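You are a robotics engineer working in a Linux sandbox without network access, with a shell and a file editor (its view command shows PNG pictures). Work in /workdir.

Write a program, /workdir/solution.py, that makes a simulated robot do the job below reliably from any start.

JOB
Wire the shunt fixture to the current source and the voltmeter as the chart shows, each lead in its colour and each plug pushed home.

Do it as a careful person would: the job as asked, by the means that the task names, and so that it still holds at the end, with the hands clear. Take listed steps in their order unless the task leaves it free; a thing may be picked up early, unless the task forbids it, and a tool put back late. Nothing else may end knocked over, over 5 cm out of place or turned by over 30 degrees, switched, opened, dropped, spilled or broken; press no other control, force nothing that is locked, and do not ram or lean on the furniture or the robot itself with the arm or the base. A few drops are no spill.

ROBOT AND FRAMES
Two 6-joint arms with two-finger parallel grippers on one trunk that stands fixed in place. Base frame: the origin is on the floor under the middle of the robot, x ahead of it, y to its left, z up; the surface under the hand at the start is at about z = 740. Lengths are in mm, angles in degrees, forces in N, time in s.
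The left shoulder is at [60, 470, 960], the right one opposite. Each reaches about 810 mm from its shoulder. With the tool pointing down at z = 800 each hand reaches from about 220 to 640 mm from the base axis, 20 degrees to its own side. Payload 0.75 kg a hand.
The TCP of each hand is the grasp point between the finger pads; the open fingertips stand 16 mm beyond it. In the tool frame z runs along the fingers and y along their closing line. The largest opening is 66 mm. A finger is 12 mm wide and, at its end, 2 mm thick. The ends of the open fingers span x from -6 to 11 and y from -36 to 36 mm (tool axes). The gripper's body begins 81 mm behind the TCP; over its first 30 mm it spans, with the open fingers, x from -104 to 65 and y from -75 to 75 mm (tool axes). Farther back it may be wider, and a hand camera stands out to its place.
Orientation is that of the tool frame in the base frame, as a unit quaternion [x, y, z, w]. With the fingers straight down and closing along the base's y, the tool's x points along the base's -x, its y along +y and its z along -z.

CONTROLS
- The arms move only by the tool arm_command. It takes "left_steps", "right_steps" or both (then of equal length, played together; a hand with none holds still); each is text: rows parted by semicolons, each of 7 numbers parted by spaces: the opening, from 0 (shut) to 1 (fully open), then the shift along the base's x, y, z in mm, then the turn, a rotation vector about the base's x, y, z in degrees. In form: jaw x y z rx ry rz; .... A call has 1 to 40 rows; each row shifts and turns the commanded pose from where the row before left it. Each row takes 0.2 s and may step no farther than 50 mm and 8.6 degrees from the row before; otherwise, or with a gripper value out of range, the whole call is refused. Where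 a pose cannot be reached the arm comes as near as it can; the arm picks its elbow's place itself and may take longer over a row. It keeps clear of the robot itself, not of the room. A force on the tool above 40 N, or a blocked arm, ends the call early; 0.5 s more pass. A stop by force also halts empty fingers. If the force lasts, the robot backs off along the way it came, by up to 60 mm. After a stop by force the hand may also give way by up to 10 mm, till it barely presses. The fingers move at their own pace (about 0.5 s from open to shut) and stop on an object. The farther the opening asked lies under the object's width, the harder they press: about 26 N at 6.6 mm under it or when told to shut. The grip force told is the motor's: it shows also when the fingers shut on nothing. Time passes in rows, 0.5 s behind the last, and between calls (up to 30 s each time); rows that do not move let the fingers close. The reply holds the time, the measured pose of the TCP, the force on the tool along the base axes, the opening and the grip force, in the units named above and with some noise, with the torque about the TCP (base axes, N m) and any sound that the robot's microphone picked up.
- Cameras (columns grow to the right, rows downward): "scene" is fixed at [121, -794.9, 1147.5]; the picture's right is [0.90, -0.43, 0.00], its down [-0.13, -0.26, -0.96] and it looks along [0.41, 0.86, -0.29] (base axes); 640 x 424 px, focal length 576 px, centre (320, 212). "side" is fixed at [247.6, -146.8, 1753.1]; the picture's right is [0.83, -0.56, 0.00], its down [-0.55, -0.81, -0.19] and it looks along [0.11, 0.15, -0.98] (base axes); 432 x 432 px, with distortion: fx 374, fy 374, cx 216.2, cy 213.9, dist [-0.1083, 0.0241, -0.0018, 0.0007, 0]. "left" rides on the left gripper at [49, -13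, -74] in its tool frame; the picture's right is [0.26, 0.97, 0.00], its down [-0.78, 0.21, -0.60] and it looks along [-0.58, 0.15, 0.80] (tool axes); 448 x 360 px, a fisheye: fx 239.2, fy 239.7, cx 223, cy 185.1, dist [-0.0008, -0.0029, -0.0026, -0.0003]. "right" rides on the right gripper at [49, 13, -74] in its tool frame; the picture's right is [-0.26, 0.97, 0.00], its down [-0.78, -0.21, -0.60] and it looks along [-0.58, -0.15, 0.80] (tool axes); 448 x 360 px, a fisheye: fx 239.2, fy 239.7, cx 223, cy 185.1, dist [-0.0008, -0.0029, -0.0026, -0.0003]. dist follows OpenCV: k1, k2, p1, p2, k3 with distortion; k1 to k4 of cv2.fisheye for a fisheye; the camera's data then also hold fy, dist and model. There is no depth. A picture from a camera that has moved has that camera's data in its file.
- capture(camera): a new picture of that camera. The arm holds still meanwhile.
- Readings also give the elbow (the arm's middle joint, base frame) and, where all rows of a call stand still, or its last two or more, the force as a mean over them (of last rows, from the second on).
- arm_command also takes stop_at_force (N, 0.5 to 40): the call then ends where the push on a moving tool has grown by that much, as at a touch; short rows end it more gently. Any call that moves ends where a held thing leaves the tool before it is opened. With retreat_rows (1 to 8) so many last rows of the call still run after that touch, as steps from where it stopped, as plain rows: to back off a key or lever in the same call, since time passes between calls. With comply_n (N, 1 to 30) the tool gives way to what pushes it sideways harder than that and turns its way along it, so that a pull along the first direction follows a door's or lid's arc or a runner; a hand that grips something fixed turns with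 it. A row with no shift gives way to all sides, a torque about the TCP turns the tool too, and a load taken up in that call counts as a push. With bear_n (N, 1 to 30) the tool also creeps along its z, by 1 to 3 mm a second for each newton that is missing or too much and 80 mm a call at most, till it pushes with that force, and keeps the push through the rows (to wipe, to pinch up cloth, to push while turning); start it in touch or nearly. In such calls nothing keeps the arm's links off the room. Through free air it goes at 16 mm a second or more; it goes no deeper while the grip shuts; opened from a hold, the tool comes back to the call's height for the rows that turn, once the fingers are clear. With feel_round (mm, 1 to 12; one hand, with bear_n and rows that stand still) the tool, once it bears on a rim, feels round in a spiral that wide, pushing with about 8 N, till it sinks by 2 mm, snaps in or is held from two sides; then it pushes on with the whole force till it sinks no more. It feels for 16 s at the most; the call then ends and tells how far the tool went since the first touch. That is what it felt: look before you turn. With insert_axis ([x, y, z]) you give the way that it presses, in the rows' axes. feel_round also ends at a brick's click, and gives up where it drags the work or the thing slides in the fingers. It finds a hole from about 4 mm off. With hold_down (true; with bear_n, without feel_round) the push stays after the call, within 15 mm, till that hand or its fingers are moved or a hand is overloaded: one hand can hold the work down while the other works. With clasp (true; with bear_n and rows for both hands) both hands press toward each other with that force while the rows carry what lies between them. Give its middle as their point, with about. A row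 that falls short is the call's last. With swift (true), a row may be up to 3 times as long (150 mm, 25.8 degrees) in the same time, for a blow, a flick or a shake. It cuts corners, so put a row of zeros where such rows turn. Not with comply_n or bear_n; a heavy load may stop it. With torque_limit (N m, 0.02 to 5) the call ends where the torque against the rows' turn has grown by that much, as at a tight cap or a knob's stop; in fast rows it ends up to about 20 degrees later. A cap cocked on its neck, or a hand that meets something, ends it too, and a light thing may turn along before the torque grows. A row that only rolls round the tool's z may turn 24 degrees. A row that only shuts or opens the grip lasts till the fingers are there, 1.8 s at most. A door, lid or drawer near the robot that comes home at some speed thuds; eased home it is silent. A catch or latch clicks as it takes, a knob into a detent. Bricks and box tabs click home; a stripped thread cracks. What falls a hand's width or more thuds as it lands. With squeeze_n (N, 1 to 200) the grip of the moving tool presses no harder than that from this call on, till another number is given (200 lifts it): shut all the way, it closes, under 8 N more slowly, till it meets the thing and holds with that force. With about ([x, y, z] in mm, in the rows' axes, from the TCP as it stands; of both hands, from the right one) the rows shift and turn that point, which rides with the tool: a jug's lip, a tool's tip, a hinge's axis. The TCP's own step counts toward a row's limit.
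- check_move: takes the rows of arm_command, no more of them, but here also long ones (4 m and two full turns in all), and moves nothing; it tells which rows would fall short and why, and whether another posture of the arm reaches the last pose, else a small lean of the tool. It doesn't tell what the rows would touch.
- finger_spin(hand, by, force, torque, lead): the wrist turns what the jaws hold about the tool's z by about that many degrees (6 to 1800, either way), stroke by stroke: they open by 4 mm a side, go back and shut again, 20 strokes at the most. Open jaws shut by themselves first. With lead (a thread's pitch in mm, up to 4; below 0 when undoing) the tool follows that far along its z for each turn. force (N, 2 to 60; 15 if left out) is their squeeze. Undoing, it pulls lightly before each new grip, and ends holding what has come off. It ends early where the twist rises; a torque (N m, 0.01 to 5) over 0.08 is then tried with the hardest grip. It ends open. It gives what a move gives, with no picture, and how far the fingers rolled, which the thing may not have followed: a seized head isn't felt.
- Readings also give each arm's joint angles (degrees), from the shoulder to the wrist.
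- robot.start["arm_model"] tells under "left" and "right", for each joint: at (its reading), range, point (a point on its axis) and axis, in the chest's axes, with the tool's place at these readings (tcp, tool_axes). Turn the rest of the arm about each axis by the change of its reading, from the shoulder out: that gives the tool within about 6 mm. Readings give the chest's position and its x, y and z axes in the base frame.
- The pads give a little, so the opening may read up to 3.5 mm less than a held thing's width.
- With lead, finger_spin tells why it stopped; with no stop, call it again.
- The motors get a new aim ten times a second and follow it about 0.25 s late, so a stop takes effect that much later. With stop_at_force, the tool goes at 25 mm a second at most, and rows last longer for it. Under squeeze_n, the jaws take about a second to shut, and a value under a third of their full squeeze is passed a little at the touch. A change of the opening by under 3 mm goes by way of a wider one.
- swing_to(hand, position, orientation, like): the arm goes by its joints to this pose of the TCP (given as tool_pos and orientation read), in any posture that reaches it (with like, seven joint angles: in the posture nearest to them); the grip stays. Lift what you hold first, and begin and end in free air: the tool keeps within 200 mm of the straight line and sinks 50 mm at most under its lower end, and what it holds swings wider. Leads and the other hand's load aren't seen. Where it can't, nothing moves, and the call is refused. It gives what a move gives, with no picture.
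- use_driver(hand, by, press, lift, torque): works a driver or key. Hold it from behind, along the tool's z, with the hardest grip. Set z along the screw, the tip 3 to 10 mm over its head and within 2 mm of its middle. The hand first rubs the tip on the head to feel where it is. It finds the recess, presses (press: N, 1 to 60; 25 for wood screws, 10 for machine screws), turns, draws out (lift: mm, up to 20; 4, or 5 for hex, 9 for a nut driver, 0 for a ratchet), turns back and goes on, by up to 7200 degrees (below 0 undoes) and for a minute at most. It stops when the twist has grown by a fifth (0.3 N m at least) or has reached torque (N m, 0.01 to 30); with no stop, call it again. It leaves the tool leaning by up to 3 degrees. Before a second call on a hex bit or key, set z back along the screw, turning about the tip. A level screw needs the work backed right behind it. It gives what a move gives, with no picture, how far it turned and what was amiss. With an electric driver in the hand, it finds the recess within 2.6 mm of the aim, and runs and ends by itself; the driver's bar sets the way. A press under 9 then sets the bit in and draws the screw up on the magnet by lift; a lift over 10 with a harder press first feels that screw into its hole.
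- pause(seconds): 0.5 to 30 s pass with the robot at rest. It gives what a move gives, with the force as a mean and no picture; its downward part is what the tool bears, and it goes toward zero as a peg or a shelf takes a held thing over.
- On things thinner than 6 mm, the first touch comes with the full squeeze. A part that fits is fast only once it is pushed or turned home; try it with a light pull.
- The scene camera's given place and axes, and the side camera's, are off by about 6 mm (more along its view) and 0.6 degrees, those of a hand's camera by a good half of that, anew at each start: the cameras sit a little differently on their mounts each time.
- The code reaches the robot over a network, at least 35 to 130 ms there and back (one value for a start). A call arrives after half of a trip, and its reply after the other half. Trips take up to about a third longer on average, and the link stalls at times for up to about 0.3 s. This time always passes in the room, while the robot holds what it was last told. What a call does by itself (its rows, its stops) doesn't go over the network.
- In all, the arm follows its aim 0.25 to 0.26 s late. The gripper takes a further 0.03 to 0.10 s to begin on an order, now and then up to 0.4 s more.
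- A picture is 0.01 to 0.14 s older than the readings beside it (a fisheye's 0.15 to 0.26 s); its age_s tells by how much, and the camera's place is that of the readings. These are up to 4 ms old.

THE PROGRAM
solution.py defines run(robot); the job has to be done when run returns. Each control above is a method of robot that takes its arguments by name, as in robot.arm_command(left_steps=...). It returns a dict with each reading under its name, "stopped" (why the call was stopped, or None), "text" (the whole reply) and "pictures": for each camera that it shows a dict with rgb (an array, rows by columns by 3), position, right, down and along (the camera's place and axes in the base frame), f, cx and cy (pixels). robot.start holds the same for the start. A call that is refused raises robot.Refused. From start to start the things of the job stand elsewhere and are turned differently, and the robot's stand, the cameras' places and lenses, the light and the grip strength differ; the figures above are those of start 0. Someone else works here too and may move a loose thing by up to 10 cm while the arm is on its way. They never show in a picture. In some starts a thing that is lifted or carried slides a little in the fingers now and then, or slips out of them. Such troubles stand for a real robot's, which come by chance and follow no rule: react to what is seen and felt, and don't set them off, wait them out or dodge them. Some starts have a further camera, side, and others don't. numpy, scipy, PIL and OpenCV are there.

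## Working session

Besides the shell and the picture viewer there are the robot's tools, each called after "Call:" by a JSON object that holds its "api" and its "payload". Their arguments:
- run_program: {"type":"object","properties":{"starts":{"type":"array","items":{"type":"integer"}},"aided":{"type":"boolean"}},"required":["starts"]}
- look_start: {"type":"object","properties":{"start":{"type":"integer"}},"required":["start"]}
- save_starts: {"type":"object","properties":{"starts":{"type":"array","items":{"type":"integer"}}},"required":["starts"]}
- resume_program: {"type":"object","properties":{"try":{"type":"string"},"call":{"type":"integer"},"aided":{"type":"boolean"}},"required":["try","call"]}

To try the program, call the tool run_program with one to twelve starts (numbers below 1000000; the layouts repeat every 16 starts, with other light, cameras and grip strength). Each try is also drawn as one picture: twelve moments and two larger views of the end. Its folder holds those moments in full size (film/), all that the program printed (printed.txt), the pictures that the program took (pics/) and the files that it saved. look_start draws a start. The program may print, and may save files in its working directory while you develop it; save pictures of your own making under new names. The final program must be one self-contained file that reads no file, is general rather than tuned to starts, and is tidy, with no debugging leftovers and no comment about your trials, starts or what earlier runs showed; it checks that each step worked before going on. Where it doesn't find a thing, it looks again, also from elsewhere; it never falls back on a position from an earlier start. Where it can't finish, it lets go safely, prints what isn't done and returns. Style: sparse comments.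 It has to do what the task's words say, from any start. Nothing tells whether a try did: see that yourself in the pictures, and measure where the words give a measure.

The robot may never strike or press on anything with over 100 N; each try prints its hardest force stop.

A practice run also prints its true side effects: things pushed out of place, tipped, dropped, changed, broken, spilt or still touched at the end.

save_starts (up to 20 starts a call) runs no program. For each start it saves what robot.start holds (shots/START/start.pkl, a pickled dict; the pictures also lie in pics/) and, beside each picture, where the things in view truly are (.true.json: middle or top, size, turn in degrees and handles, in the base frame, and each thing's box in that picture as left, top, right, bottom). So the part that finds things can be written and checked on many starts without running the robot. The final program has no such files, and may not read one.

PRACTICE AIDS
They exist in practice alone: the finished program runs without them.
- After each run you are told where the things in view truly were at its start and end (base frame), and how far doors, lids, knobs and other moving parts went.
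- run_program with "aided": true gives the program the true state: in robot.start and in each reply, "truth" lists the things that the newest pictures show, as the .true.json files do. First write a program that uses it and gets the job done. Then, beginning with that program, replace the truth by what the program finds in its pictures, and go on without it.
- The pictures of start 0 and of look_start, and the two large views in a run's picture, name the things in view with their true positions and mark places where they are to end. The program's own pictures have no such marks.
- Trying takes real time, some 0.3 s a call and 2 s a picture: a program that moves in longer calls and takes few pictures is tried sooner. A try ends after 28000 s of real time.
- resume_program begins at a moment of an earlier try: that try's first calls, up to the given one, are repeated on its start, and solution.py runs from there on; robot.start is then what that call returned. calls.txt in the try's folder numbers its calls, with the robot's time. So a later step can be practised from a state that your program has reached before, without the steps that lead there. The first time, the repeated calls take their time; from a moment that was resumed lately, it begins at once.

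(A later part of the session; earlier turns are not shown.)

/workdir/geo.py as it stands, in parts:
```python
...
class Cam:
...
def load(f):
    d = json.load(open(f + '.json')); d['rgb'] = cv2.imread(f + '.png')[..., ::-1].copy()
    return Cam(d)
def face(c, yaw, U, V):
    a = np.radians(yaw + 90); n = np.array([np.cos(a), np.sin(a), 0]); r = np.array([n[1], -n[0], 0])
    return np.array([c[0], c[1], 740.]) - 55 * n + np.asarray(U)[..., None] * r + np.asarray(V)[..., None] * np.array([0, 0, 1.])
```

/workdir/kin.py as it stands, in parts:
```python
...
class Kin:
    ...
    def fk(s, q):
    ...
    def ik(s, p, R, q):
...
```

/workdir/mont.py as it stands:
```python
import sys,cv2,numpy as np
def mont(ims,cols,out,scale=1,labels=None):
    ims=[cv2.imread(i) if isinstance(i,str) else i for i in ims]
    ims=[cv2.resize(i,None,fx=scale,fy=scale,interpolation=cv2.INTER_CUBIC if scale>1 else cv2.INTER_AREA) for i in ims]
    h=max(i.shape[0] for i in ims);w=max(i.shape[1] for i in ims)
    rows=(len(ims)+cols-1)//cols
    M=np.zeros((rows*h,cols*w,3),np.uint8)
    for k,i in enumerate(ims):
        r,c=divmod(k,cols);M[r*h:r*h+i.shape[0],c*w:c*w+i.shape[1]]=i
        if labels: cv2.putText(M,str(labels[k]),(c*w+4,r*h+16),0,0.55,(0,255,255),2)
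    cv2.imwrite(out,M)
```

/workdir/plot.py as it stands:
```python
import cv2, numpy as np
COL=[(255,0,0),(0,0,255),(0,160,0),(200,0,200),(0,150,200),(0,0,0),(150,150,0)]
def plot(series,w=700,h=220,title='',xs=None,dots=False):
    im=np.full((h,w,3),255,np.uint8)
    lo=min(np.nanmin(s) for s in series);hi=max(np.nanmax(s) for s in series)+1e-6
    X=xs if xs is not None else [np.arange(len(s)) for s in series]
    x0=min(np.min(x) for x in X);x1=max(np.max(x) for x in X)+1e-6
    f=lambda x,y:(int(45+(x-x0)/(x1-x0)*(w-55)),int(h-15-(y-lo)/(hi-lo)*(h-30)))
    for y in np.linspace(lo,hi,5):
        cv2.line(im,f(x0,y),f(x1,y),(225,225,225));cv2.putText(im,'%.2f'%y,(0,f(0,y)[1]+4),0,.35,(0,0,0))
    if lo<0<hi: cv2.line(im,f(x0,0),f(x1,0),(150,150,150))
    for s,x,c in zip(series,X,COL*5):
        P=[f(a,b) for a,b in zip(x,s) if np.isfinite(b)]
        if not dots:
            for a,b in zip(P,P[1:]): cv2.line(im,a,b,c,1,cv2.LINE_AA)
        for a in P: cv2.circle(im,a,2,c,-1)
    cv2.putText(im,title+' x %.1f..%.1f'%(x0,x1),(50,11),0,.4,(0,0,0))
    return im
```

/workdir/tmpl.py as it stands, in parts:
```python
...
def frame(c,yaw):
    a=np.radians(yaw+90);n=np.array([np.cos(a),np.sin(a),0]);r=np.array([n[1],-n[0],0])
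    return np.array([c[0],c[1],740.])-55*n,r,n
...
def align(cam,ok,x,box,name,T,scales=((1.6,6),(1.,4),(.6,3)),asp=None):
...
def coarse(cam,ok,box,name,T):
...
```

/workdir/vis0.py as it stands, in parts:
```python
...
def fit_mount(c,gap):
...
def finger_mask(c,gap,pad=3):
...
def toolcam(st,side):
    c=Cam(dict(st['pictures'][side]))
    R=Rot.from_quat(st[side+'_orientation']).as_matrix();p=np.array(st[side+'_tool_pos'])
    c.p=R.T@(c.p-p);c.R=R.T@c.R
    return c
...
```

View /workdir/v/a.png

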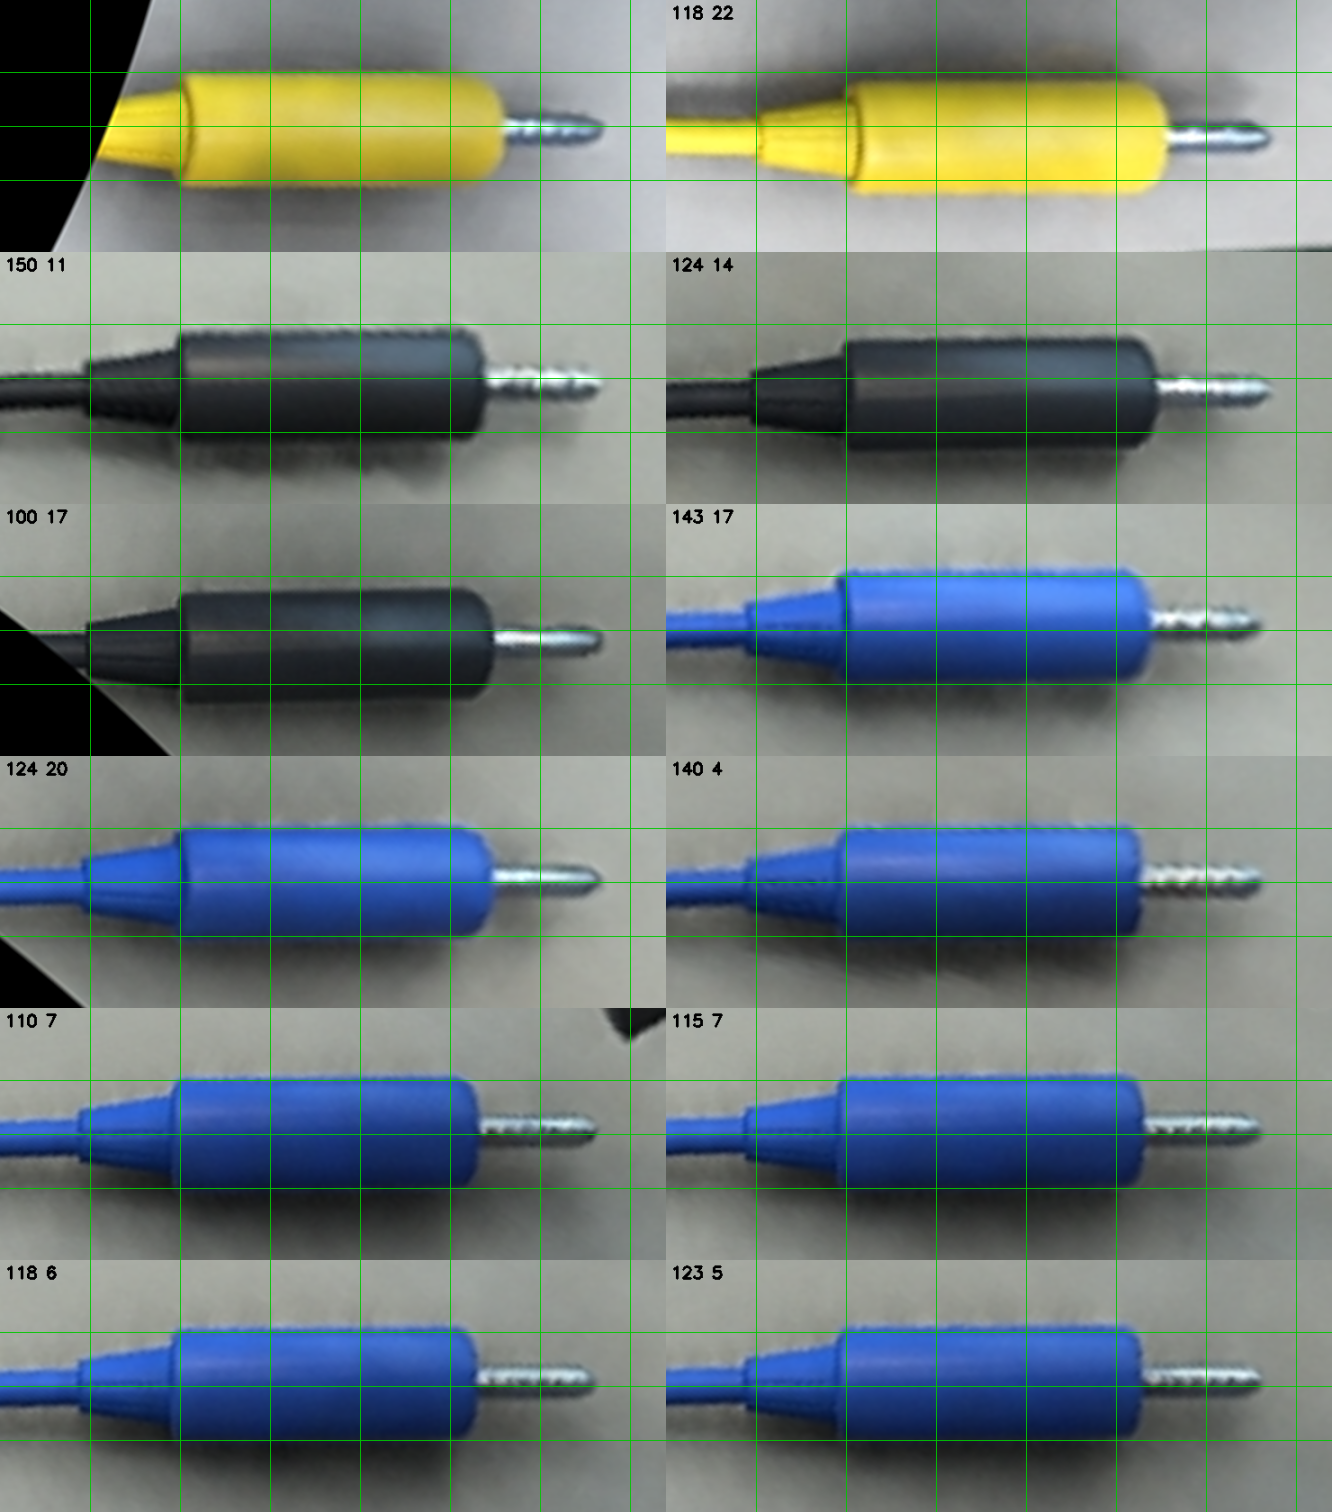

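```bash
cd /workdir; cat > ctl.py <<'E'
import numpy as np, pickle
from scipy.spatial.transform import Rotation as Rot
from kin import Kin
from vis0 import *
R0 = np.diag([-1., 1., -1.])
def tool(pitch=0., yaw=0., roll=0.):
    return Rot.from_euler('ZXY', [yaw, roll, -pitch], degrees=True).as_matrix() @ R0
def rv(R): return Rot.from_matrix(R).as_rotvec(degrees=True)
def mat(w): return Rot.from_rotvec(w, degrees=True).as_matrix()
LOG = []
OUT = open('out.txt', 'w')
def say(*a): print(*a, file=OUT, flush=True)
STICK = np.array([.17, .95, .55, .12, .25, .15])
class Arm:
    def __init__(s, robot, side):
        s.r, s.side = robot, side
        s.kin = Kin(robot.start, side); s.dp, s.dR = np.zeros(3), np.eye(3)
        s.play = np.zeros(6); s.jaw = 1.
        s.read(robot.start)
        s.nom = toolcam(robot.start, side); s.mount = fit_mount(s.nom, s.gap)[0]
    def read(s, o):
        s.o = o
        s.rp = np.array(o[s.side + '_tool_pos'], float)
        s.rR = Rot.from_quat(o[s.side + '_orientation']).as_matrix()
        s.q = s.kin.ik(s.rp, s.rR, np.array(o[s.side + '_joint angles'])[s.kin.use])
        s.f = np.array(o.get(s.side + '_mean force', o[s.side + '_wrist_force']), float)
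        s.gap = o[s.side + '_finger_gap']
    @property
    def p(s): return s.rp + s.dp
    @property
    def R(s): return s.dR @ s.rR
    def shift(s, d, w=(0, 0, 0), step=30., still=2, **kw):
        d, w = np.array(d, float), np.array(w, float)
        n = int(max(1, np.ceil(np.linalg.norm(d) / step), np.ceil(np.linalg.norm(w) / 7)))
        rows = [[s.jaw, *(d / n), *(w / n)]] * n + [[s.jaw, 0, 0, 0, 0, 0, 0]] * still
        txt = '; '.join(' '.join('%.3f' % v for v in r) for r in rows)
        q = s.q; a, A, _ = s.kin.fk(q + s.play); qc = s.kin.ik(a + d, mat(w) @ A, q)
        o = s.r.arm_command(**{s.side + '_steps': txt}, **kw); s.read(o)
        s.play = np.clip(qc - s.q, -STICK, STICK)
        LOG.append(('cmd', s.side, txt, kw, {k: v for k, v in o.items() if k != 'pictures'}))
        return o
    def step_to(s, p, R, **kw):
        p, R = np.array(p, float) - s.dp, s.dR.T @ R
        q0 = s.q; q = s.kin.ik(p, R, q0); dq = q - q0
        e = np.r_[p - s.rp, rv(R @ s.rR.T)]
        way = np.linalg.solve(s.kin.fk(q)[2], e)
        k = np.clip(np.abs(way) / .12, 0, 1)
        play = s.play + k * (np.sign(way) * STICK - s.play)
        a, A, _ = s.kin.fk(q0 + s.play); b, B, _ = s.kin.fk(q + play)
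        o = s.shift(b - a, rv(B @ A.T), **kw)
        moved = np.abs(s.q - q0) > .2
        s.play = np.where(moved, np.sign(way) * STICK, s.play)
        return o
    def go(s, p, R=None, jaw=None, tol=1., tries=4, **kw):
        R = s.R if R is None else R
        if jaw is not None: s.jaw = jaw
        E = []
        for i in range(tries):
            s.step_to(p, R, **kw); E.append(s.p - p)
            if np.linalg.norm(s.p - p) < tol and np.linalg.norm(rv(s.R @ R.T)) < tol: break
        say('go', s.side, np.array(p), *E, rv(s.R @ R.T), 'F', s.f, s.gap, s.o['stopped'])
    def grip(s, jaw, **kw):
        s.jaw = jaw; return s.shift([0, 0, 0], still=3, **kw)
    def look(s, tag=''):
        o = s.r.capture(camera=s.side); LOG.append(('cap', s.side, tag, o))
        c = Cam(o['pictures'][s.side]); Rt = c.R @ s.nom.R.T; pt = c.p - Rt @ s.nom.p
        c.rp, c.rR = pt, Rt
        c.p = pt + s.dp + s.dR @ Rt @ s.mount.p; c.R = s.dR @ Rt @ s.mount.R
        c.ok = finger_mask(Cam_like(s.mount, c.rgb), s.gap); c.truth = o.get('truth')
        return c
    def correct(s, c, cm):
        R = cm.R @ s.mount.R.T; s.dp = cm.p - R @ s.mount.p - c.rp; s.dR = R @ c.rR.T
def Cam_like(m, rgb):
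    c = copy.copy(m); c.rgb = rgb; return c
def dump(): pickle.dump(LOG, open('log.pkl', 'wb'))
E
cat > e3.py <<'E'
import sys; sys.path.insert(0, '/workdir')
from ctl import *
import tmpl
T = pickle.load(open('/workdir/vs2.pkl', 'rb'))[1]
def near(c, name, p):
    L = [t for t in c.truth if t['name'] == name]
    return min(L, key=lambda t: np.linalg.norm(np.array(t['centre']) - p)) if L else None
def run(robot):
    L, Rr = Arm(robot, 'left'), Arm(robot, 'right')
    LOG.append(('start', robot.start))
    try:
        Rr.go([300, -280, 950], tool(0, 0), tries=1)
        box = ((554, 153), -86)
        L.go([420, 150, 800], tool(20, 4)); c = L.look()
        s, x = tmpl.coarse(c, c.ok, box, 'src', T['src']); x = tmpl.align(c, c.ok, x, box, 'src', T['src'])[0]; x[2] += 2
        L.correct(c, c.moved(x)); say(L.dp, rv(L.dR))
        P = np.array([446, 165, 746.]); a = np.array([np.cos(np.radians(-4)), np.sin(np.radians(-4)), 0]); R = tool(20, -4)
        G = np.array([2.5, 0, 12.5])
        p = P - 5 * a - R @ G
        L.go(p + [0, 0, 20], R, jaw=.45); L.look('pre')
        L.go(p, R); L.look('down')
        for i in range(3):
            L.shift([0, 0, -2]); say('down', L.p, L.f)
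        L.shift([0, 0, 4]); say('up', L.p, L.f)
        L.grip(0); say(L.gap, L.o['left_grasp_force'], L.p); c = L.look('held')
        L.go(L.p + [0, 0, 30], R); c = L.look('lifted'); t = near(c, 'black banana plug', L.p); say(t, L.R.T @ (t['centre'] - L.p))
        G = L.R.T @ (t['centre'] - L.p)
        S = tmpl.face(*box, 0., 36.3); n = tmpl.frame(*box)[2]; R = tool(20, 4)
        L.go(S - n * (26.5 + 15) - R @ G, R); c = L.look('front'); t = near(c, 'black banana plug', L.p); say(t, S - n * (26.5 + 15))
        Rr.go([420, -50, 850], tool(30, 70), tries=1); Rr.go([445, 20, 800], tool(35, 75), tries=1); Rr.look()
        for d in (8, 3, 0, -3, -6, -9, -12, -15, -18):
            L.go(S - n * (26.5 + d) - R @ G, R, tries=1 if d < 1 else 3, tol=.7); c = L.look('ins'); Rr.look(); t = near(c, 'black banana plug', L.p)
            say('   ', d, t and (t['centre'] - S, t['yaw'], t['tilt']), near(c, 'current source', S), [l for l in L.o['text'].split('\n') if 'sound' in l or 'hear' in l])
        L.grip(.45); L.go(L.p + [-10, 0, 40], R); c = L.look(); Rr.look(); say(near(c, 'black banana plug', S))
    finally:
        dump()
E
cp e3.py solution.py
```

```text
(no output)
```

Call:
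{"api": "run_program", "payload": {"starts": [0], "aided": true}}

```text
start 0: the program ran to its end; ended at 60 s after 69 calls; force stops 1, the hardest at 47 N; side effects: sw shunt is still touched; picture: runs/004_start0/film.png
truly, at the start (base frame, mm): red patch lead middle [325.0, -21.0, 747.0]; red banana plug middle [426.0, -59.0, 747.0], turned 75.0 degrees; red banana plug middle [423.0, -87.0, 746.0], turned 54.0 degrees; black patch lead middle [329.0, 148.0, 743.0]; black banana plug middle [446.0, 165.0, 746.0], turned -94.0 degrees; black banana plug middle [443.0, 117.0, 746.0], turned -94.0 degrees; yellow patch lead middle [295.0, -201.0, 743.0]; yellow banana plug middle [412.0, -185.0, 746.0], turned -94.0 degrees; yellow banana plug middle [408.0, -233.0, 746.0], turned -94.0 degrees; blue patch lead middle [332.0, 6.0, 744.0]; blue banana plug middle [448.0, 34.0, 746.0], turned -88.0 degrees; blue banana plug middle [447.0, -14.0, 746.0], turned -91.0 degrees; brass thumb nut middle [365.0, 287.0, 750.0], turned -90.0 degrees; current source middle [554.0, 153.0, 787.0], turned -86.0 degrees; brass thumb nut middle [420.0, 287.0, 750.0], turned -90.0 degrees; bench voltmeter middle [554.0, -170.0, 787.0], turned -89.0 degrees
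truly, at the end (base frame, mm): red patch lead middle [325.0, -21.0, 747.0]; red banana plug middle [426.0, -59.0, 747.0], turned 75.0 degrees; red banana plug middle [423.0, -87.0, 746.0], turned 54.0 degrees; black patch lead middle [353.0, 137.0, 743.0]; black banana plug middle [472.0, 129.0, 746.0], turned -104.0 degrees; black banana plug middle [460.0, 111.0, 746.0], turned -84.0 degrees; yellow patch lead middle [295.0, -201.0, 743.0]; yellow banana plug middle [412.0, -185.0, 746.0], turned -94.0 degrees; yellow banana plug middle [408.0, -233.0, 746.0], turned -94.0 degrees; blue patch lead middle [332.0, 6.0, 744.0]; blue banana plug middle [448.0, 34.0, 746.0], turned -88.0 degrees; blue banana plug middle [447.0, -14.0, 746.0], turned -91.0 degrees; current source middle [566.0, 151.0, 787.0], turned -82.0 degrees; shunt fixture middle [553.0, -10.0, 797.0], turned -90.0 degrees; brass thumb nut middle [475.0, 287.0, 750.0], turned -90.0 degrees; brass thumb nut middle [530.0, 287.0, 750.0], turned -90.0 degrees
```

```bash
cd /workdir; cat > sheet.py <<'E'
import sys,glob
from mont import *
run=sys.argv[1];cam=sys.argv[2];a=int(sys.argv[3]);b=int(sys.argv[4]);cols=int(sys.argv[5]) if len(sys.argv)>5 else 4;sc=float(sys.argv[6]) if len(sys.argv)>6 else .8
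crop=eval(sys.argv[7]) if len(sys.argv)>7 else None
fs=sorted((f for f in glob.glob(f'runs/{run}*/pics/*{cam}.png') if '/000_' not in f),key=lambda f:int(f.split('/')[-1].split('_')[0]))[a:b]
ims=[cv2.imread(f) for f in fs];ims=[i[::-1,::-1].copy() if i.shape[0]==360 else i for i in ims]
if crop: ims=[i[crop[0]:crop[1],crop[2]:crop[3]] for i in ims]
mont(ims,cols,'v/a.png',sc,labels=[f.split('/')[-1][:-4] for f in fs])
E
d=$(ls -d runs/* | tail -1); cat $d/out.txt; python3 sheet.py 004 '' 0 28 5 0.68
```

```text
go right [ 300 -280  950] [-2.  -1.4  5.1] [ 0.46 -0.11  0.  ] F [5.8  4.88 0.71] 66.2 None
go left [420 150 800] [-5.2  4.4 -4.1] [ 1.8 -0.4  0.7] [-2.6  2.7 -2.9] [ 3.  -4.6  4.5] [-0.38 -0.29 -0.46] F [-2.13  2.11 -2.69] 66.2 None
[0.34 5.46 0.71] [ 1.74  1.92 -1.59]
go left [439.09 165.48 778.6 ] [-3.55  2.98 -4.09] [ 1.85 -2.22  1.51] [ 0.35  1.18 -0.69] [ 1.65 -1.62  1.61] [-0.25 -0.04  0.09] F [-0.31  0.52 -5.92] 30.2 None
go left [439.09 165.48 758.6 ] [-1.65  1.08  1.61] [-0.85  0.68  1.51] [-0.35  0.18  1.51] [-0.65 -2.02  1.61] [-0.74 -0.48  0.82] F [-10.76   7.21  25.41] 31.3 None
down [438.64 163.46 760.11] [-12.3    8.03  25.74]
down [438.74 163.26 760.11] [-13.27   7.87  29.17]
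down [438.74 163.16 760.01] [-15.6    9.73  33.21]
up [438.64 163.26 760.11] [-13.01   8.2   28.39]
26.1 0.1 [442.24 170.96 760.81]
go left [442.24 170.96 790.81] [ 2.3 -3.2  3.2] [-0.2  0.8  0.5] [-0.18 -0.16  0.33] F [ 5.95 -6.09 -5.03] 10.9 None
{'name': 'black banana plug', 'centre': [448.0, 173.0, 777.0], 'size': [12.0, 12.0, 56.0], 'yaw': -95.0, 'tilt': 90, 'foot_top_z': [770.0, 783.0]} [-0.58  1.66 15.45]
go left [452.04 144.2  790.62] [-2.2  -0.74 -1.11] [ 1.1   1.56 -0.21] [ 0.4  -1.04  1.29] [-1.7  -0.04 -1.91] [-0.18  0.05 -0.35] F [ 3.61 -4.54 -1.41] 10.9 None
{'name': 'black banana plug', 'centre': [455.0, 146.0, 774.0], 'size': [12.0, 12.0, 56.0], 'yaw': -87.0, 'tilt': 89, 'foot_top_z': [767.0, 781.0]} [457.74 146.27 776.3 ]
go right [420 -50 850] [  0.6  -2.3 -12.2] [-0.84  1.17 -0.14] F [-5.8  -5.42  2.1 ] 66.2 None
go right [445  20 800] [-7.8  1.9 -3.5] [-0.23  0.34  0.79] F [-9.05 -8.12  3.59] 65.6 None
go left [459.02 144.69 790.62] [ 1.22  0.77 -0.51] [-0.78  1.37 -1.01] [ 1.42 -2.03  1.89] [-0.58 -0.54  0.04] F [ 7.39 -7.25 -4.85] 10.9 None
    8 (array([-33.13,  -5.16,   1.7 ]), -87.0, 90) {'name': 'current source', 'centre': [554.0, 153.0, 787.0], 'size': [135.0, 110.0, 95.0], 'yaw': -86.0, 'tilt': 0, 'foot_top_z': [740.0, 835.0]} []
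go left [464.01 145.04 790.62] [ 0.03 -0.08 -0.11] [ 0.14  0.17 -0.18] F [-6.72  6.34  1.62] 10.9 None
    3 (array([-30.13,  -3.16,  -0.3 ]), -87.0, 89) {'name': 'current source', 'centre': [554.0, 153.0, 787.0], 'size': [135.0, 110.0, 95.0], 'yaw': -86.0, 'tilt': 0, 'foot_top_z': [740.0, 835.0]} []
go left [467.   145.25 790.62] [-0.56 -1.19 -0.31] [-0.1  -0.06 -0.11] F [-4.94  4.34  2.51] 10.9 None
    0 (array([-28.13,  -4.16,  -0.3 ]), -87.0, 89) {'name': 'current source', 'centre': [554.0, 153.0, 787.0], 'size': [135.0, 110.0, 95.0], 'yaw': -86.0, 'tilt': 0, 'foot_top_z': [740.0, 835.0]} []
go left [469.99 145.46 790.62] [-2.86 -1.2  -0.61] [ 0.01  0.05 -0.09] F [-8.44  6.81  2.18] 10.9 None
    -3 (array([-27.13,  -4.16,  -0.3 ]), -87.0, 89) {'name': 'current source', 'centre': [554.0, 153.0, 787.0], 'size': [135.0, 110.0, 95.0], 'yaw': -86.0, 'tilt': 0, 'foot_top_z': [740.0, 835.0]} []
go left [472.99 145.67 790.62] [-5.55 -2.41 -2.31] [ 0.36  0.51 -0.14] F [-13.54   8.83   4.22] 10.9 None
    -6 (array([-27.13,  -5.16,  -2.3 ]), -87.0, 89) {'name': 'current source', 'centre': [554.0, 153.0, 787.0], 'size': [135.0, 110.0, 95.0], 'yaw': -86.0, 'tilt': 0, 'foot_top_z': [740.0, 835.0]} []
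go left [475.98 145.88 790.62] [-7.74 -3.52 -3.61] [0.19 0.75 0.18] F [-21.02  12.48   5.37] 10.9 None
    -9 (array([-27.13,  -6.16,  -3.3 ]), -85.0, 91) {'name': 'current source', 'centre': [554.0, 153.0, 787.0], 'size': [135.0, 110.0, 95.0], 'yaw': -86.0, 'tilt': 0, 'foot_top_z': [740.0, 835.0]} []
go left [478.97 146.09 790.62] [-8.73 -5.13 -6.41] [ 0.22  0.77 -0.74] F [-22.68  10.4    2.63] 10.9 None
    -12 (array([-25.13,  -7.16,  -6.3 ]), -86.0, 97) {'name': 'current source', 'centre': [555.0, 152.0, 787.0], 'size': [135.0, 110.0, 95.0], 'yaw': -85.0, 'tilt': 0, 'foot_top_z': [740.0, 835.0]} []
go left [481.96 146.3  790.62] [ -2.13 -11.24   3.29] [-0.33 -0.26 -2.24] F [-13.95   1.02  -7.47] 11.4 None
    -15 (array([-16.13, -13.16,   2.7 ]), -89.0, 90) {'name': 'current source', 'centre': [564.0, 149.0, 787.0], 'size': [135.0, 110.0, 95.0], 'yaw': -80.0, 'tilt': 0, 'foot_top_z': [740.0, 835.0]} []
go left [484.96 146.51 790.62] [ -5.12 -10.95   3.19] [-0.59 -0.3  -1.35] F [-9.65 -6.98  3.61] 11.4 None
    -18 (array([-16.13, -13.16,   2.7 ]), -88.0, 90) {'name': 'current source', 'centre': [564.0, 149.0, 787.0], 'size': [135.0, 110.0, 95.0], 'yaw': -80.0, 'tilt': 0, 'foot_top_z': [740.0, 835.0]} []
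go left [487.24 160.06 833.31] [9.7 8.9 1.9] [5.2 7.4 0.9] [ 0.3 -2.4  0.9] [1.2 2.5 0.1] [0.2  0.05 0.17] F [ 2.21 -2.29 -1.44] 30.3 None
{'name': 'black banana plug', 'centre': [472.0, 129.0, 746.0], 'size': [12.0, 12.0, 56.0], 'yaw': -104.0, 'tilt': 90, 'foot_top_z': [740.0, 752.0]}
```

View /workdir/v/a.png

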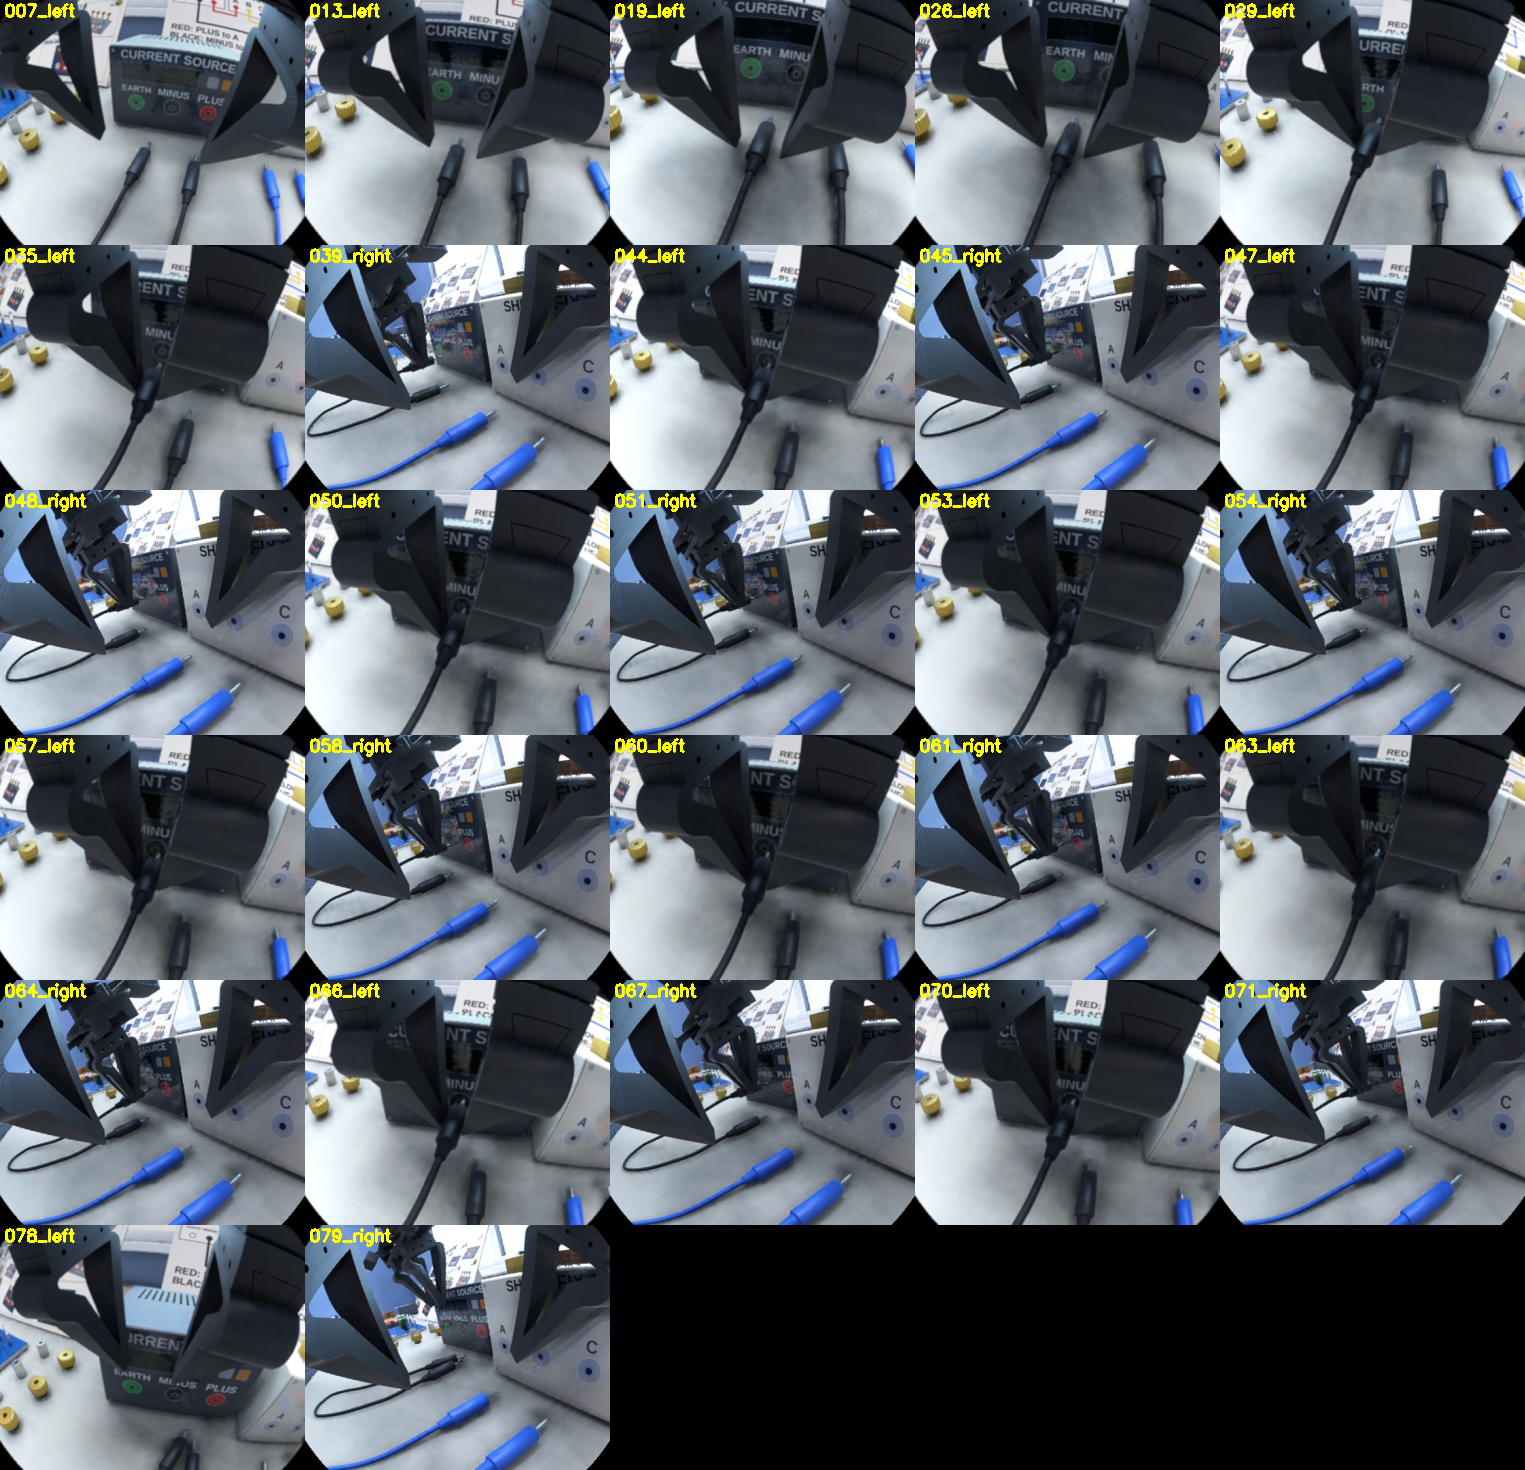

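```bash
cd /workdir; python3 -c "
from mont import *
g=lambda i:((i/255.)**0.55*255).astype(np.uint8)
mont([g(cv2.imread(f'runs/004_start0/pics/{n:03d}_left.png')[::-1,::-1].copy())[110:290,165:285] for n in (29,35,44,50)],4,'v/a.png',scale=3.2)
"
cat > jan.py <<'E'
from geo import *
from kin import *
def jointlog(run,side):
    L=pickle.load(open(f'runs/{run}/log.pkl','rb'));st=[e for e in L if e[0]=='start'][0][1]
    k=Kin(st,side);p=np.array(st[side+'_tool_pos']);R=Rot.from_quat(st[side+'_orientation']).as_matrix();out=[]
    for e in L:
        if e[0]!='cmd' or e[1]!=side:continue
        for r in e[2].split(';'):
            r=np.array(r.split(),float);p=p+r[1:4];R=Rot.from_rotvec(r[4:],degrees=True).as_matrix()@R
        o=e[4];q=np.array(o[side+'_joint angles'])[k.use]
        q=k.ik(np.array(o[side+'_tool_pos']),Rot.from_quat(o[side+'_orientation']).as_matrix(),q)
        out.append((k.ik(p,R,q),q,o['t'],len(e[2].split(';'))))
    return out
if __name__=='__main__':
    J=jointlog('004_start0','left')
    for a,b in list(zip(J,J[1:]))[:9]: print('dqc',b[0]-a[0],'dq',b[1]-a[1],'e',b[0]-b[1],round(b[2]-a[2],1),b[3])
E
python3 jan.py
```

```text
dqc [ 0.29  0.31 -2.48 -0.46  1.05  0.44] dq [ 0.02  0.34 -1.56 -0.77  0.54  0.45] e [ 0.17  1.19 -1.7  -0.27  0.81  0.6 ] 1.2 3
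dqc [ 0.09 -1.2   1.33  0.53  0.01  0.03] dq [ 0.14 -0.05  0.88 -0.04 -0.11  1.  ] e [ 0.12  0.05 -1.25  0.3   0.93 -0.37] 1.2 3
dqc [-0.24 -0.04 -1.81  0.35  0.11 -1.29] dq [-0.03 -0.03 -1.67  0.75  0.48 -1.83] e [-0.08  0.04 -1.38 -0.1   0.57  0.17] 1.2 3
dqc [ -3.36   3.15   4.69  -3.14 -10.25  -4.44] dq [ -3.37   1.98   4.64  -3.44 -10.65  -4.  ] e [-0.07  1.21 -1.33  0.2   0.96 -0.28] 2.2 4
dqc [ 0.08  0.11 -2.3   0.67  1.44 -0.41] dq [-0.05  0.15 -1.78  1.27  1.16 -1.48] e [ 0.06  1.16 -1.86 -0.4   1.24  0.79] 1.2 3
dqc [ 0.2  -1.72  1.75 -1.01 -0.73  1.32] dq [ 0.05 -0.06  0.78 -1.41 -0.3   2.03] e [ 0.21 -0.5  -0.89 -0.    0.8   0.08] 1.2 3
dqc [ 0.03 -0.08 -1.26  0.83  0.35 -1.27] dq [-0.03 -0.03 -0.6   1.05  0.22 -1.35] e [ 0.28 -0.55 -1.55 -0.22  0.93  0.16] 1.2 3
dqc [ 0.05  4.47  1.52 -2.87 -2.94  3.19] dq [ 0.18  2.27  0.82 -3.02 -2.29  3.1 ] e [ 0.15  1.65 -0.85 -0.07  0.28  0.25] 1.4 4
dqc [-0.34  0.44 -1.57  0.54 -0.16 -0.43] dq [-0.16  0.11 -0.31  0.85  0.09 -1.61] e [-0.03  1.97 -2.11 -0.38  0.03  1.43] 1.2 3
```

View /workdir/v/a.png

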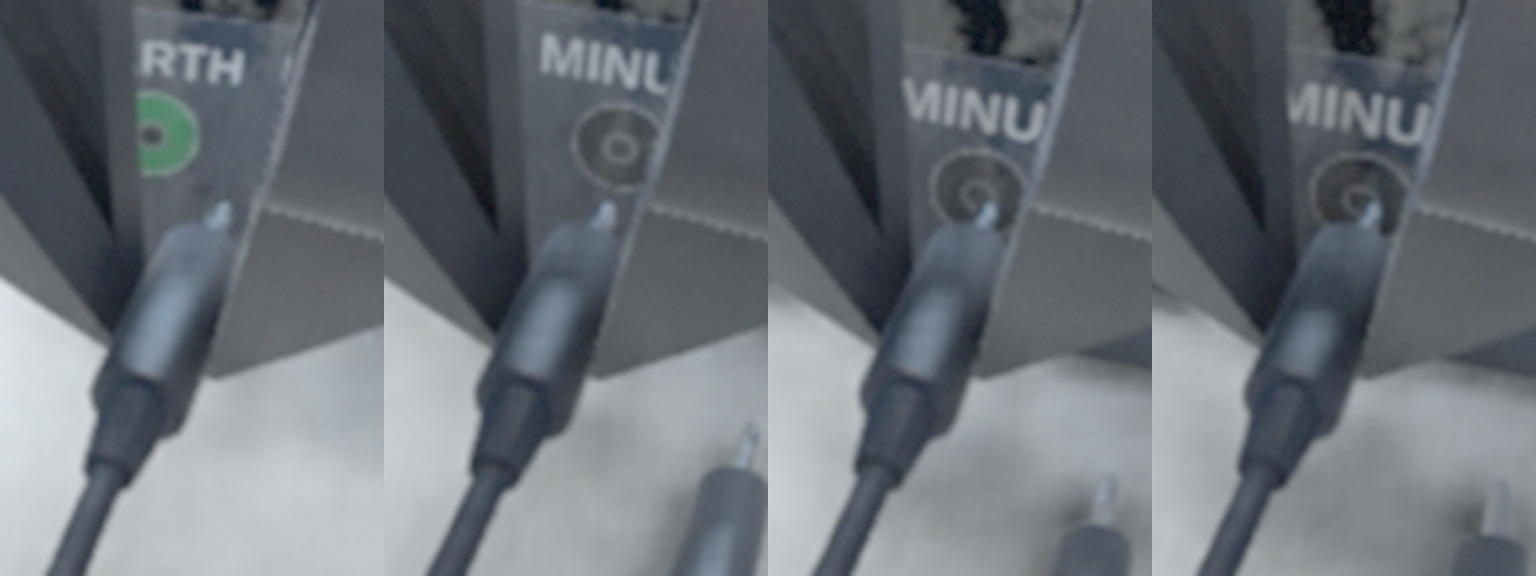

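```bash
cd /workdir; cat > e4.py <<'E'
import sys; sys.path.insert(0, '/workdir')
from ctl import *
def run(robot):
    L, Rr = Arm(robot, 'left'), Arm(robot, 'right')
    LOG.append(('start', robot.start)); rng = np.random.default_rng(0)
    try:
        Rr.go([300, -280, 950], tool(0, 0), tries=1)
        L.go([430, 100, 815], tool(20, 0), tries=1)
        q0 = L.q.copy(); cur = np.zeros(6)
        for n in (1, 3, 7):
            for i in range(50):
                new = rng.uniform(-1, 1, 6) * [.7, 1.7, 1.5, .8, 1., .8]
                a, A, _ = L.kin.fk(q0 + cur); b, B, _ = L.kin.fk(q0 + new); cur = new
                L.shift(b - a, rv(B @ A.T), step=np.linalg.norm(b - a) / n + .01)
    finally:
        dump()
E
cp e4.py solution.py
```

```text
(no output)
```

Call:
{"api": "run_program", "payload": {"starts": [0]}}

```text
start 0: the program ran to its end; ended at 262 s after 152 calls; force stops 0; side effects: none; picture: runs/005_start0/film.png
truly, at the start (base frame, mm): red patch lead middle [325.0, -21.0, 747.0]; red banana plug middle [426.0, -59.0, 747.0], turned 75.0 degrees; red banana plug middle [423.0, -87.0, 746.0], turned 54.0 degrees; black patch lead middle [329.0, 148.0, 743.0]; black banana plug middle [446.0, 165.0, 746.0], turned -94.0 degrees; black banana plug middle [443.0, 117.0, 746.0], turned -94.0 degrees; yellow patch lead middle [295.0, -201.0, 743.0]; yellow banana plug middle [412.0, -185.0, 746.0], turned -94.0 degrees; yellow banana plug middle [408.0, -233.0, 746.0], turned -94.0 degrees; blue patch lead middle [332.0, 6.0, 744.0]; blue banana plug middle [448.0, 34.0, 746.0], turned -88.0 degrees; blue banana plug middle [447.0, -14.0, 746.0], turned -91.0 degrees; brass thumb nut middle [365.0, 287.0, 750.0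], turned -90.0 degrees; current source middle [554.0, 153.0, 787.0], turned -86.0 degrees; brass thumb nut middle [420.0, 287.0, 750.0], turned -90.0 degrees; bench voltmeter middle [554.0, -170.0, 787.0], turned -89.0 degrees
truly, at the end (base frame, mm): red patch lead middle [325.0, -21.0, 747.0]; red banana plug middle [426.0, -59.0, 747.0], turned 75.0 degrees; red banana plug middle [423.0, -87.0, 746.0], turned 54.0 degrees; black patch lead middle [329.0, 148.0, 743.0]; black banana plug middle [446.0, 165.0, 746.0], turned -94.0 degrees; black banana plug middle [443.0, 117.0, 746.0], turned -94.0 degrees; yellow patch lead middle [295.0, -201.0, 743.0]; yellow banana plug middle [412.0, -185.0, 746.0], turned -94.0 degrees; yellow banana plug middle [408.0, -233.0, 746.0], turned -94.0 degrees; blue patch lead middle [332.0, 6.0, 744.0]; blue banana plug middle [448.0, 34.0, 746.0], turned -88.0 degrees; blue banana plug middle [447.0, -14.0, 746.0], turned -91.0 degrees; current source middle [554.0, 153.0, 787.0], turned -86.0 degrees; shunt fixture middle [553.0, -10.0, 797.0], turned -90.0 degrees; brass thumb nut middle [420.0, 287.0, 750.0], turned -90.0 degrees; brass thumb nut middle [475.0, 287.0, 750.0], turned -90.0 degrees
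```

```bash
cd /workdir; python3 - <<'E'
from jan import *
from plot import *
from mont import *
J=jointlog('005_start0','left')
L=pickle.load(open('runs/005_start0/log.pkl','rb'))
raw=np.array([e[4]['left_joint angles'] for e in L if e[0]=='cmd' and e[1]=='left'])[:,[0,1,3,4,5,6]]
QC=np.array([j[0] for j in J]);Q=np.array([j[1] for j in J]);print((raw-Q).std(0),(raw-Q).mean(0))
ims=[]
for j in range(6):
    dq=np.diff(raw[:,j]);e=(QC-raw)[1:,j]
    ims.append(plot([e[k*50:k*50+50] for k in range(3)],700,330,f'j{j} e vs dq; rows 1 blue,3 red,7 green',xs=[dq[k*50:k*50+50] for k in range(3)],dots=True))
mont(ims,2,'v/a.png')
print([l for l in L[-1][4]['text'].split('\n') if 'right' not in l])
E
```

```text
[0.04 0.04 0.06 0.08 0.07 0.08] [-0.01  0.   -0.    0.01  0.   -0.01]
['t: 262.0', 'left_tool_pos: [436.3, 103.2, 803.8]', 'left_orientation: [-0.001, 0.985, 0.001, 0.171]', 'left_wrist_force: [-3.2, 3.4, 1.1]', 'left_mean force: [-3.23, 3.99, 1.85]', 'left_torque: [0.2, -0.01, -0.01]', 'left_finger_gap: 66.2', 'left_grasp_force: 0.2', 'left_joint angles: [49.9, 38.0, 0.0, 86.1, -21.4, 45.2, 63.8]', 'left_elbow: [206.3, 292.5, 1159.0]', "left joints allow a turn about the tool's z of: [240.0, -110.0]", 'chest position: [-0.2, 0.1, 959.9]', 'chest axes: [[1.0, 0.0, 0.0], [0.0, 1.0, 0.0], [0.0, 0.0, 1.0]]']
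```

View /workdir/v/a.png

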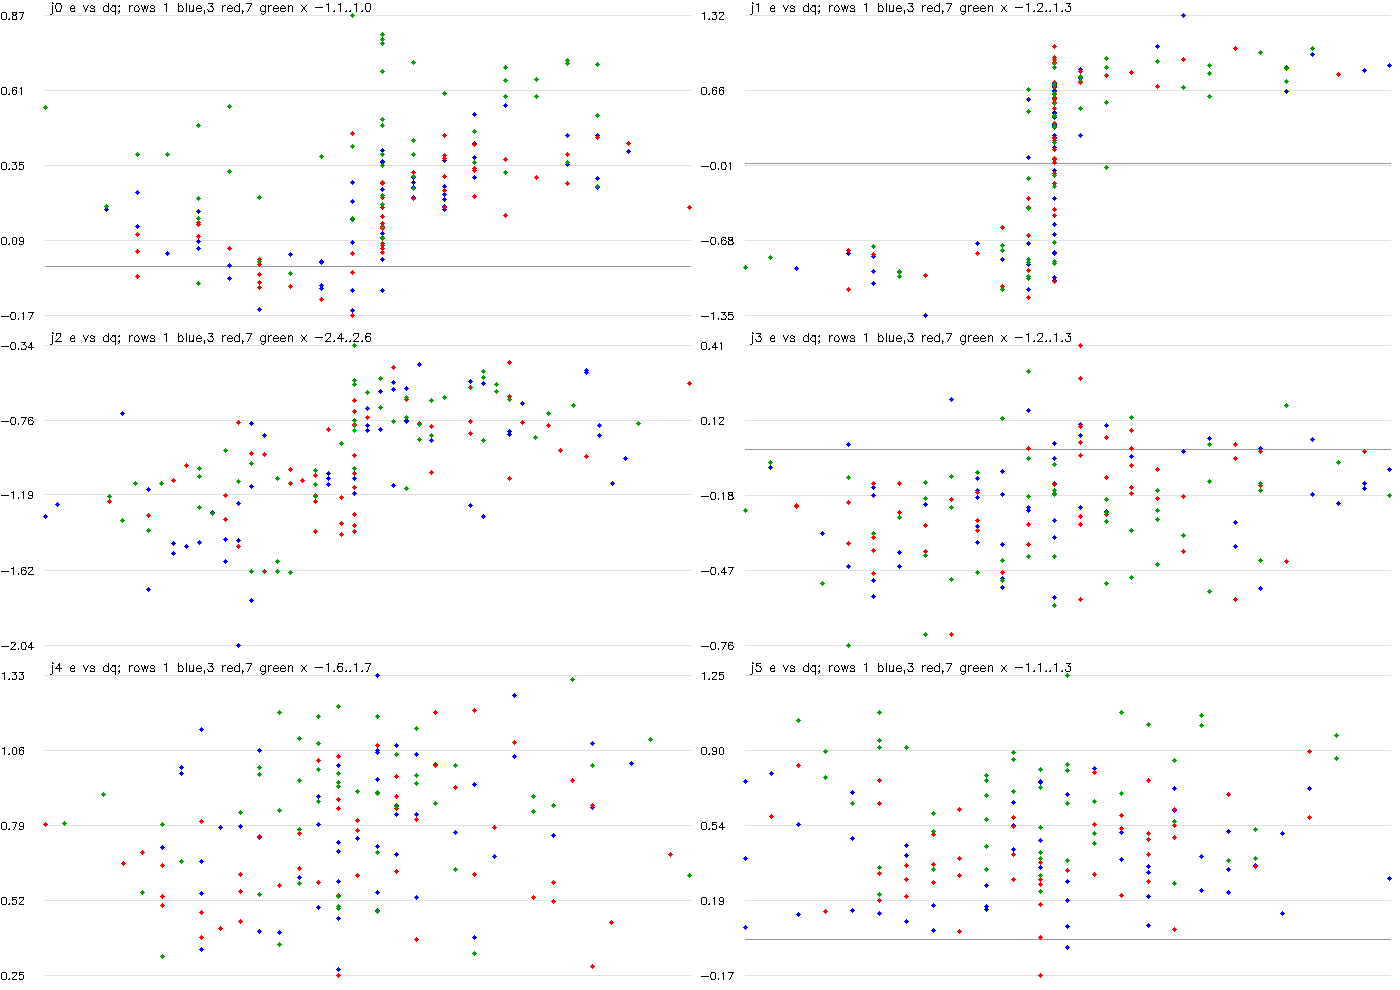

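```bash
cd /workdir; python3 - <<'E'
from jan import *
from plot import *
from mont import *
J=jointlog('005_start0','left')
st=pickle.load(open('shots/0/start.pkl','rb'));k=Kin(st,'left')
QC=np.array([j[0] for j in J]);Q=np.array([j[1] for j in J])
def play(qc,h):
    o=[qc[0]]
    for c in qc[1:]: o.append(np.clip(o[-1],c-h,c+h))
    return np.array(o)
H=[]
for j in range(6):
    hs=np.arange(0,1.2,.02);sc=[np.std(np.diff(play(QC[:,j],h)-Q[:,j])) for h in hs];H.append(hs[np.argmin(sc)]);print(j,H[-1],min(sc))
Rz=np.array([Q[:,j]-play(QC[:,j],H[j]) for j in range(6)]).T
Jm=k.fk(Q.mean(0))[2];X=Rz@Jm.T
print(np.diff(X,axis=0).std(0),[np.diff(X[a:a+50],axis=0).std(0) for a in (0,50,100)])
print(np.corrcoef(np.diff(Rz,axis=0).T))
D=np.diff(QC,axis=0);A=np.c_[D,np.ones(len(D))]
c=np.linalg.lstsq(A,Rz[1:],rcond=None)[0];print(c.T,(Rz[1:]-A@c).std(0),Rz.std(0))
mont([plot([Rz[:,j]],700,200,f'j{j}') for j in range(6)]+[plot([X[:,j]],700,200,f'x{j}') for j in range(6)],2,'v/a.png')
E
```

```text
0 0.14 0.1044551736113811
1 0.92 0.13657167192932332
2 0.3 0.2717955926530403
3 0.14 0.2577507975803252
4 0.12 0.2681332762007589
5 0.1 0.28124935790222116
[0.99 1.08 1.39 0.22 0.2  0.18] [array([1.03, 1.14, 1.53, 0.25, 0.16, 0.17]), array([1.06, 1.07, 1.31, 0.22, 0.21, 0.19]), array([0.88, 1.04, 1.33, 0.19, 0.22, 0.19])]
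[[ 1.    0.02 -0.01 -0.46  0.11  0.56]
 [ 0.02  1.   -0.39  0.05  0.3   0.03]
 [-0.01 -0.39  1.   -0.15 -0.69  0.25]
 [-0.46  0.05 -0.15  1.    0.04 -0.66]
 [ 0.11  0.3  -0.69  0.04  1.   -0.16]
 [ 0.56  0.03  0.25 -0.66 -0.16  1.  ]]
[[-0.01 -0.01 -0.01  0.02 -0.   -0.01 -0.25]
 [-0.02 -0.   -0.01  0.01 -0.01 -0.    0.03]
 [-0.01  0.05  0.    0.02  0.04  0.01  1.  ]
 [-0.   -0.01  0.   -0.01 -0.02  0.    0.21]
 [ 0.04 -0.04 -0.04 -0.02 -0.04 -0.01 -0.79]
 [-0.01  0.01 -0.    0.06 -0.   -0.01 -0.48]] [0.17 0.16 0.23 0.21 0.21 0.28] [0.17 0.19 0.24 0.21 0.22 0.28]
```

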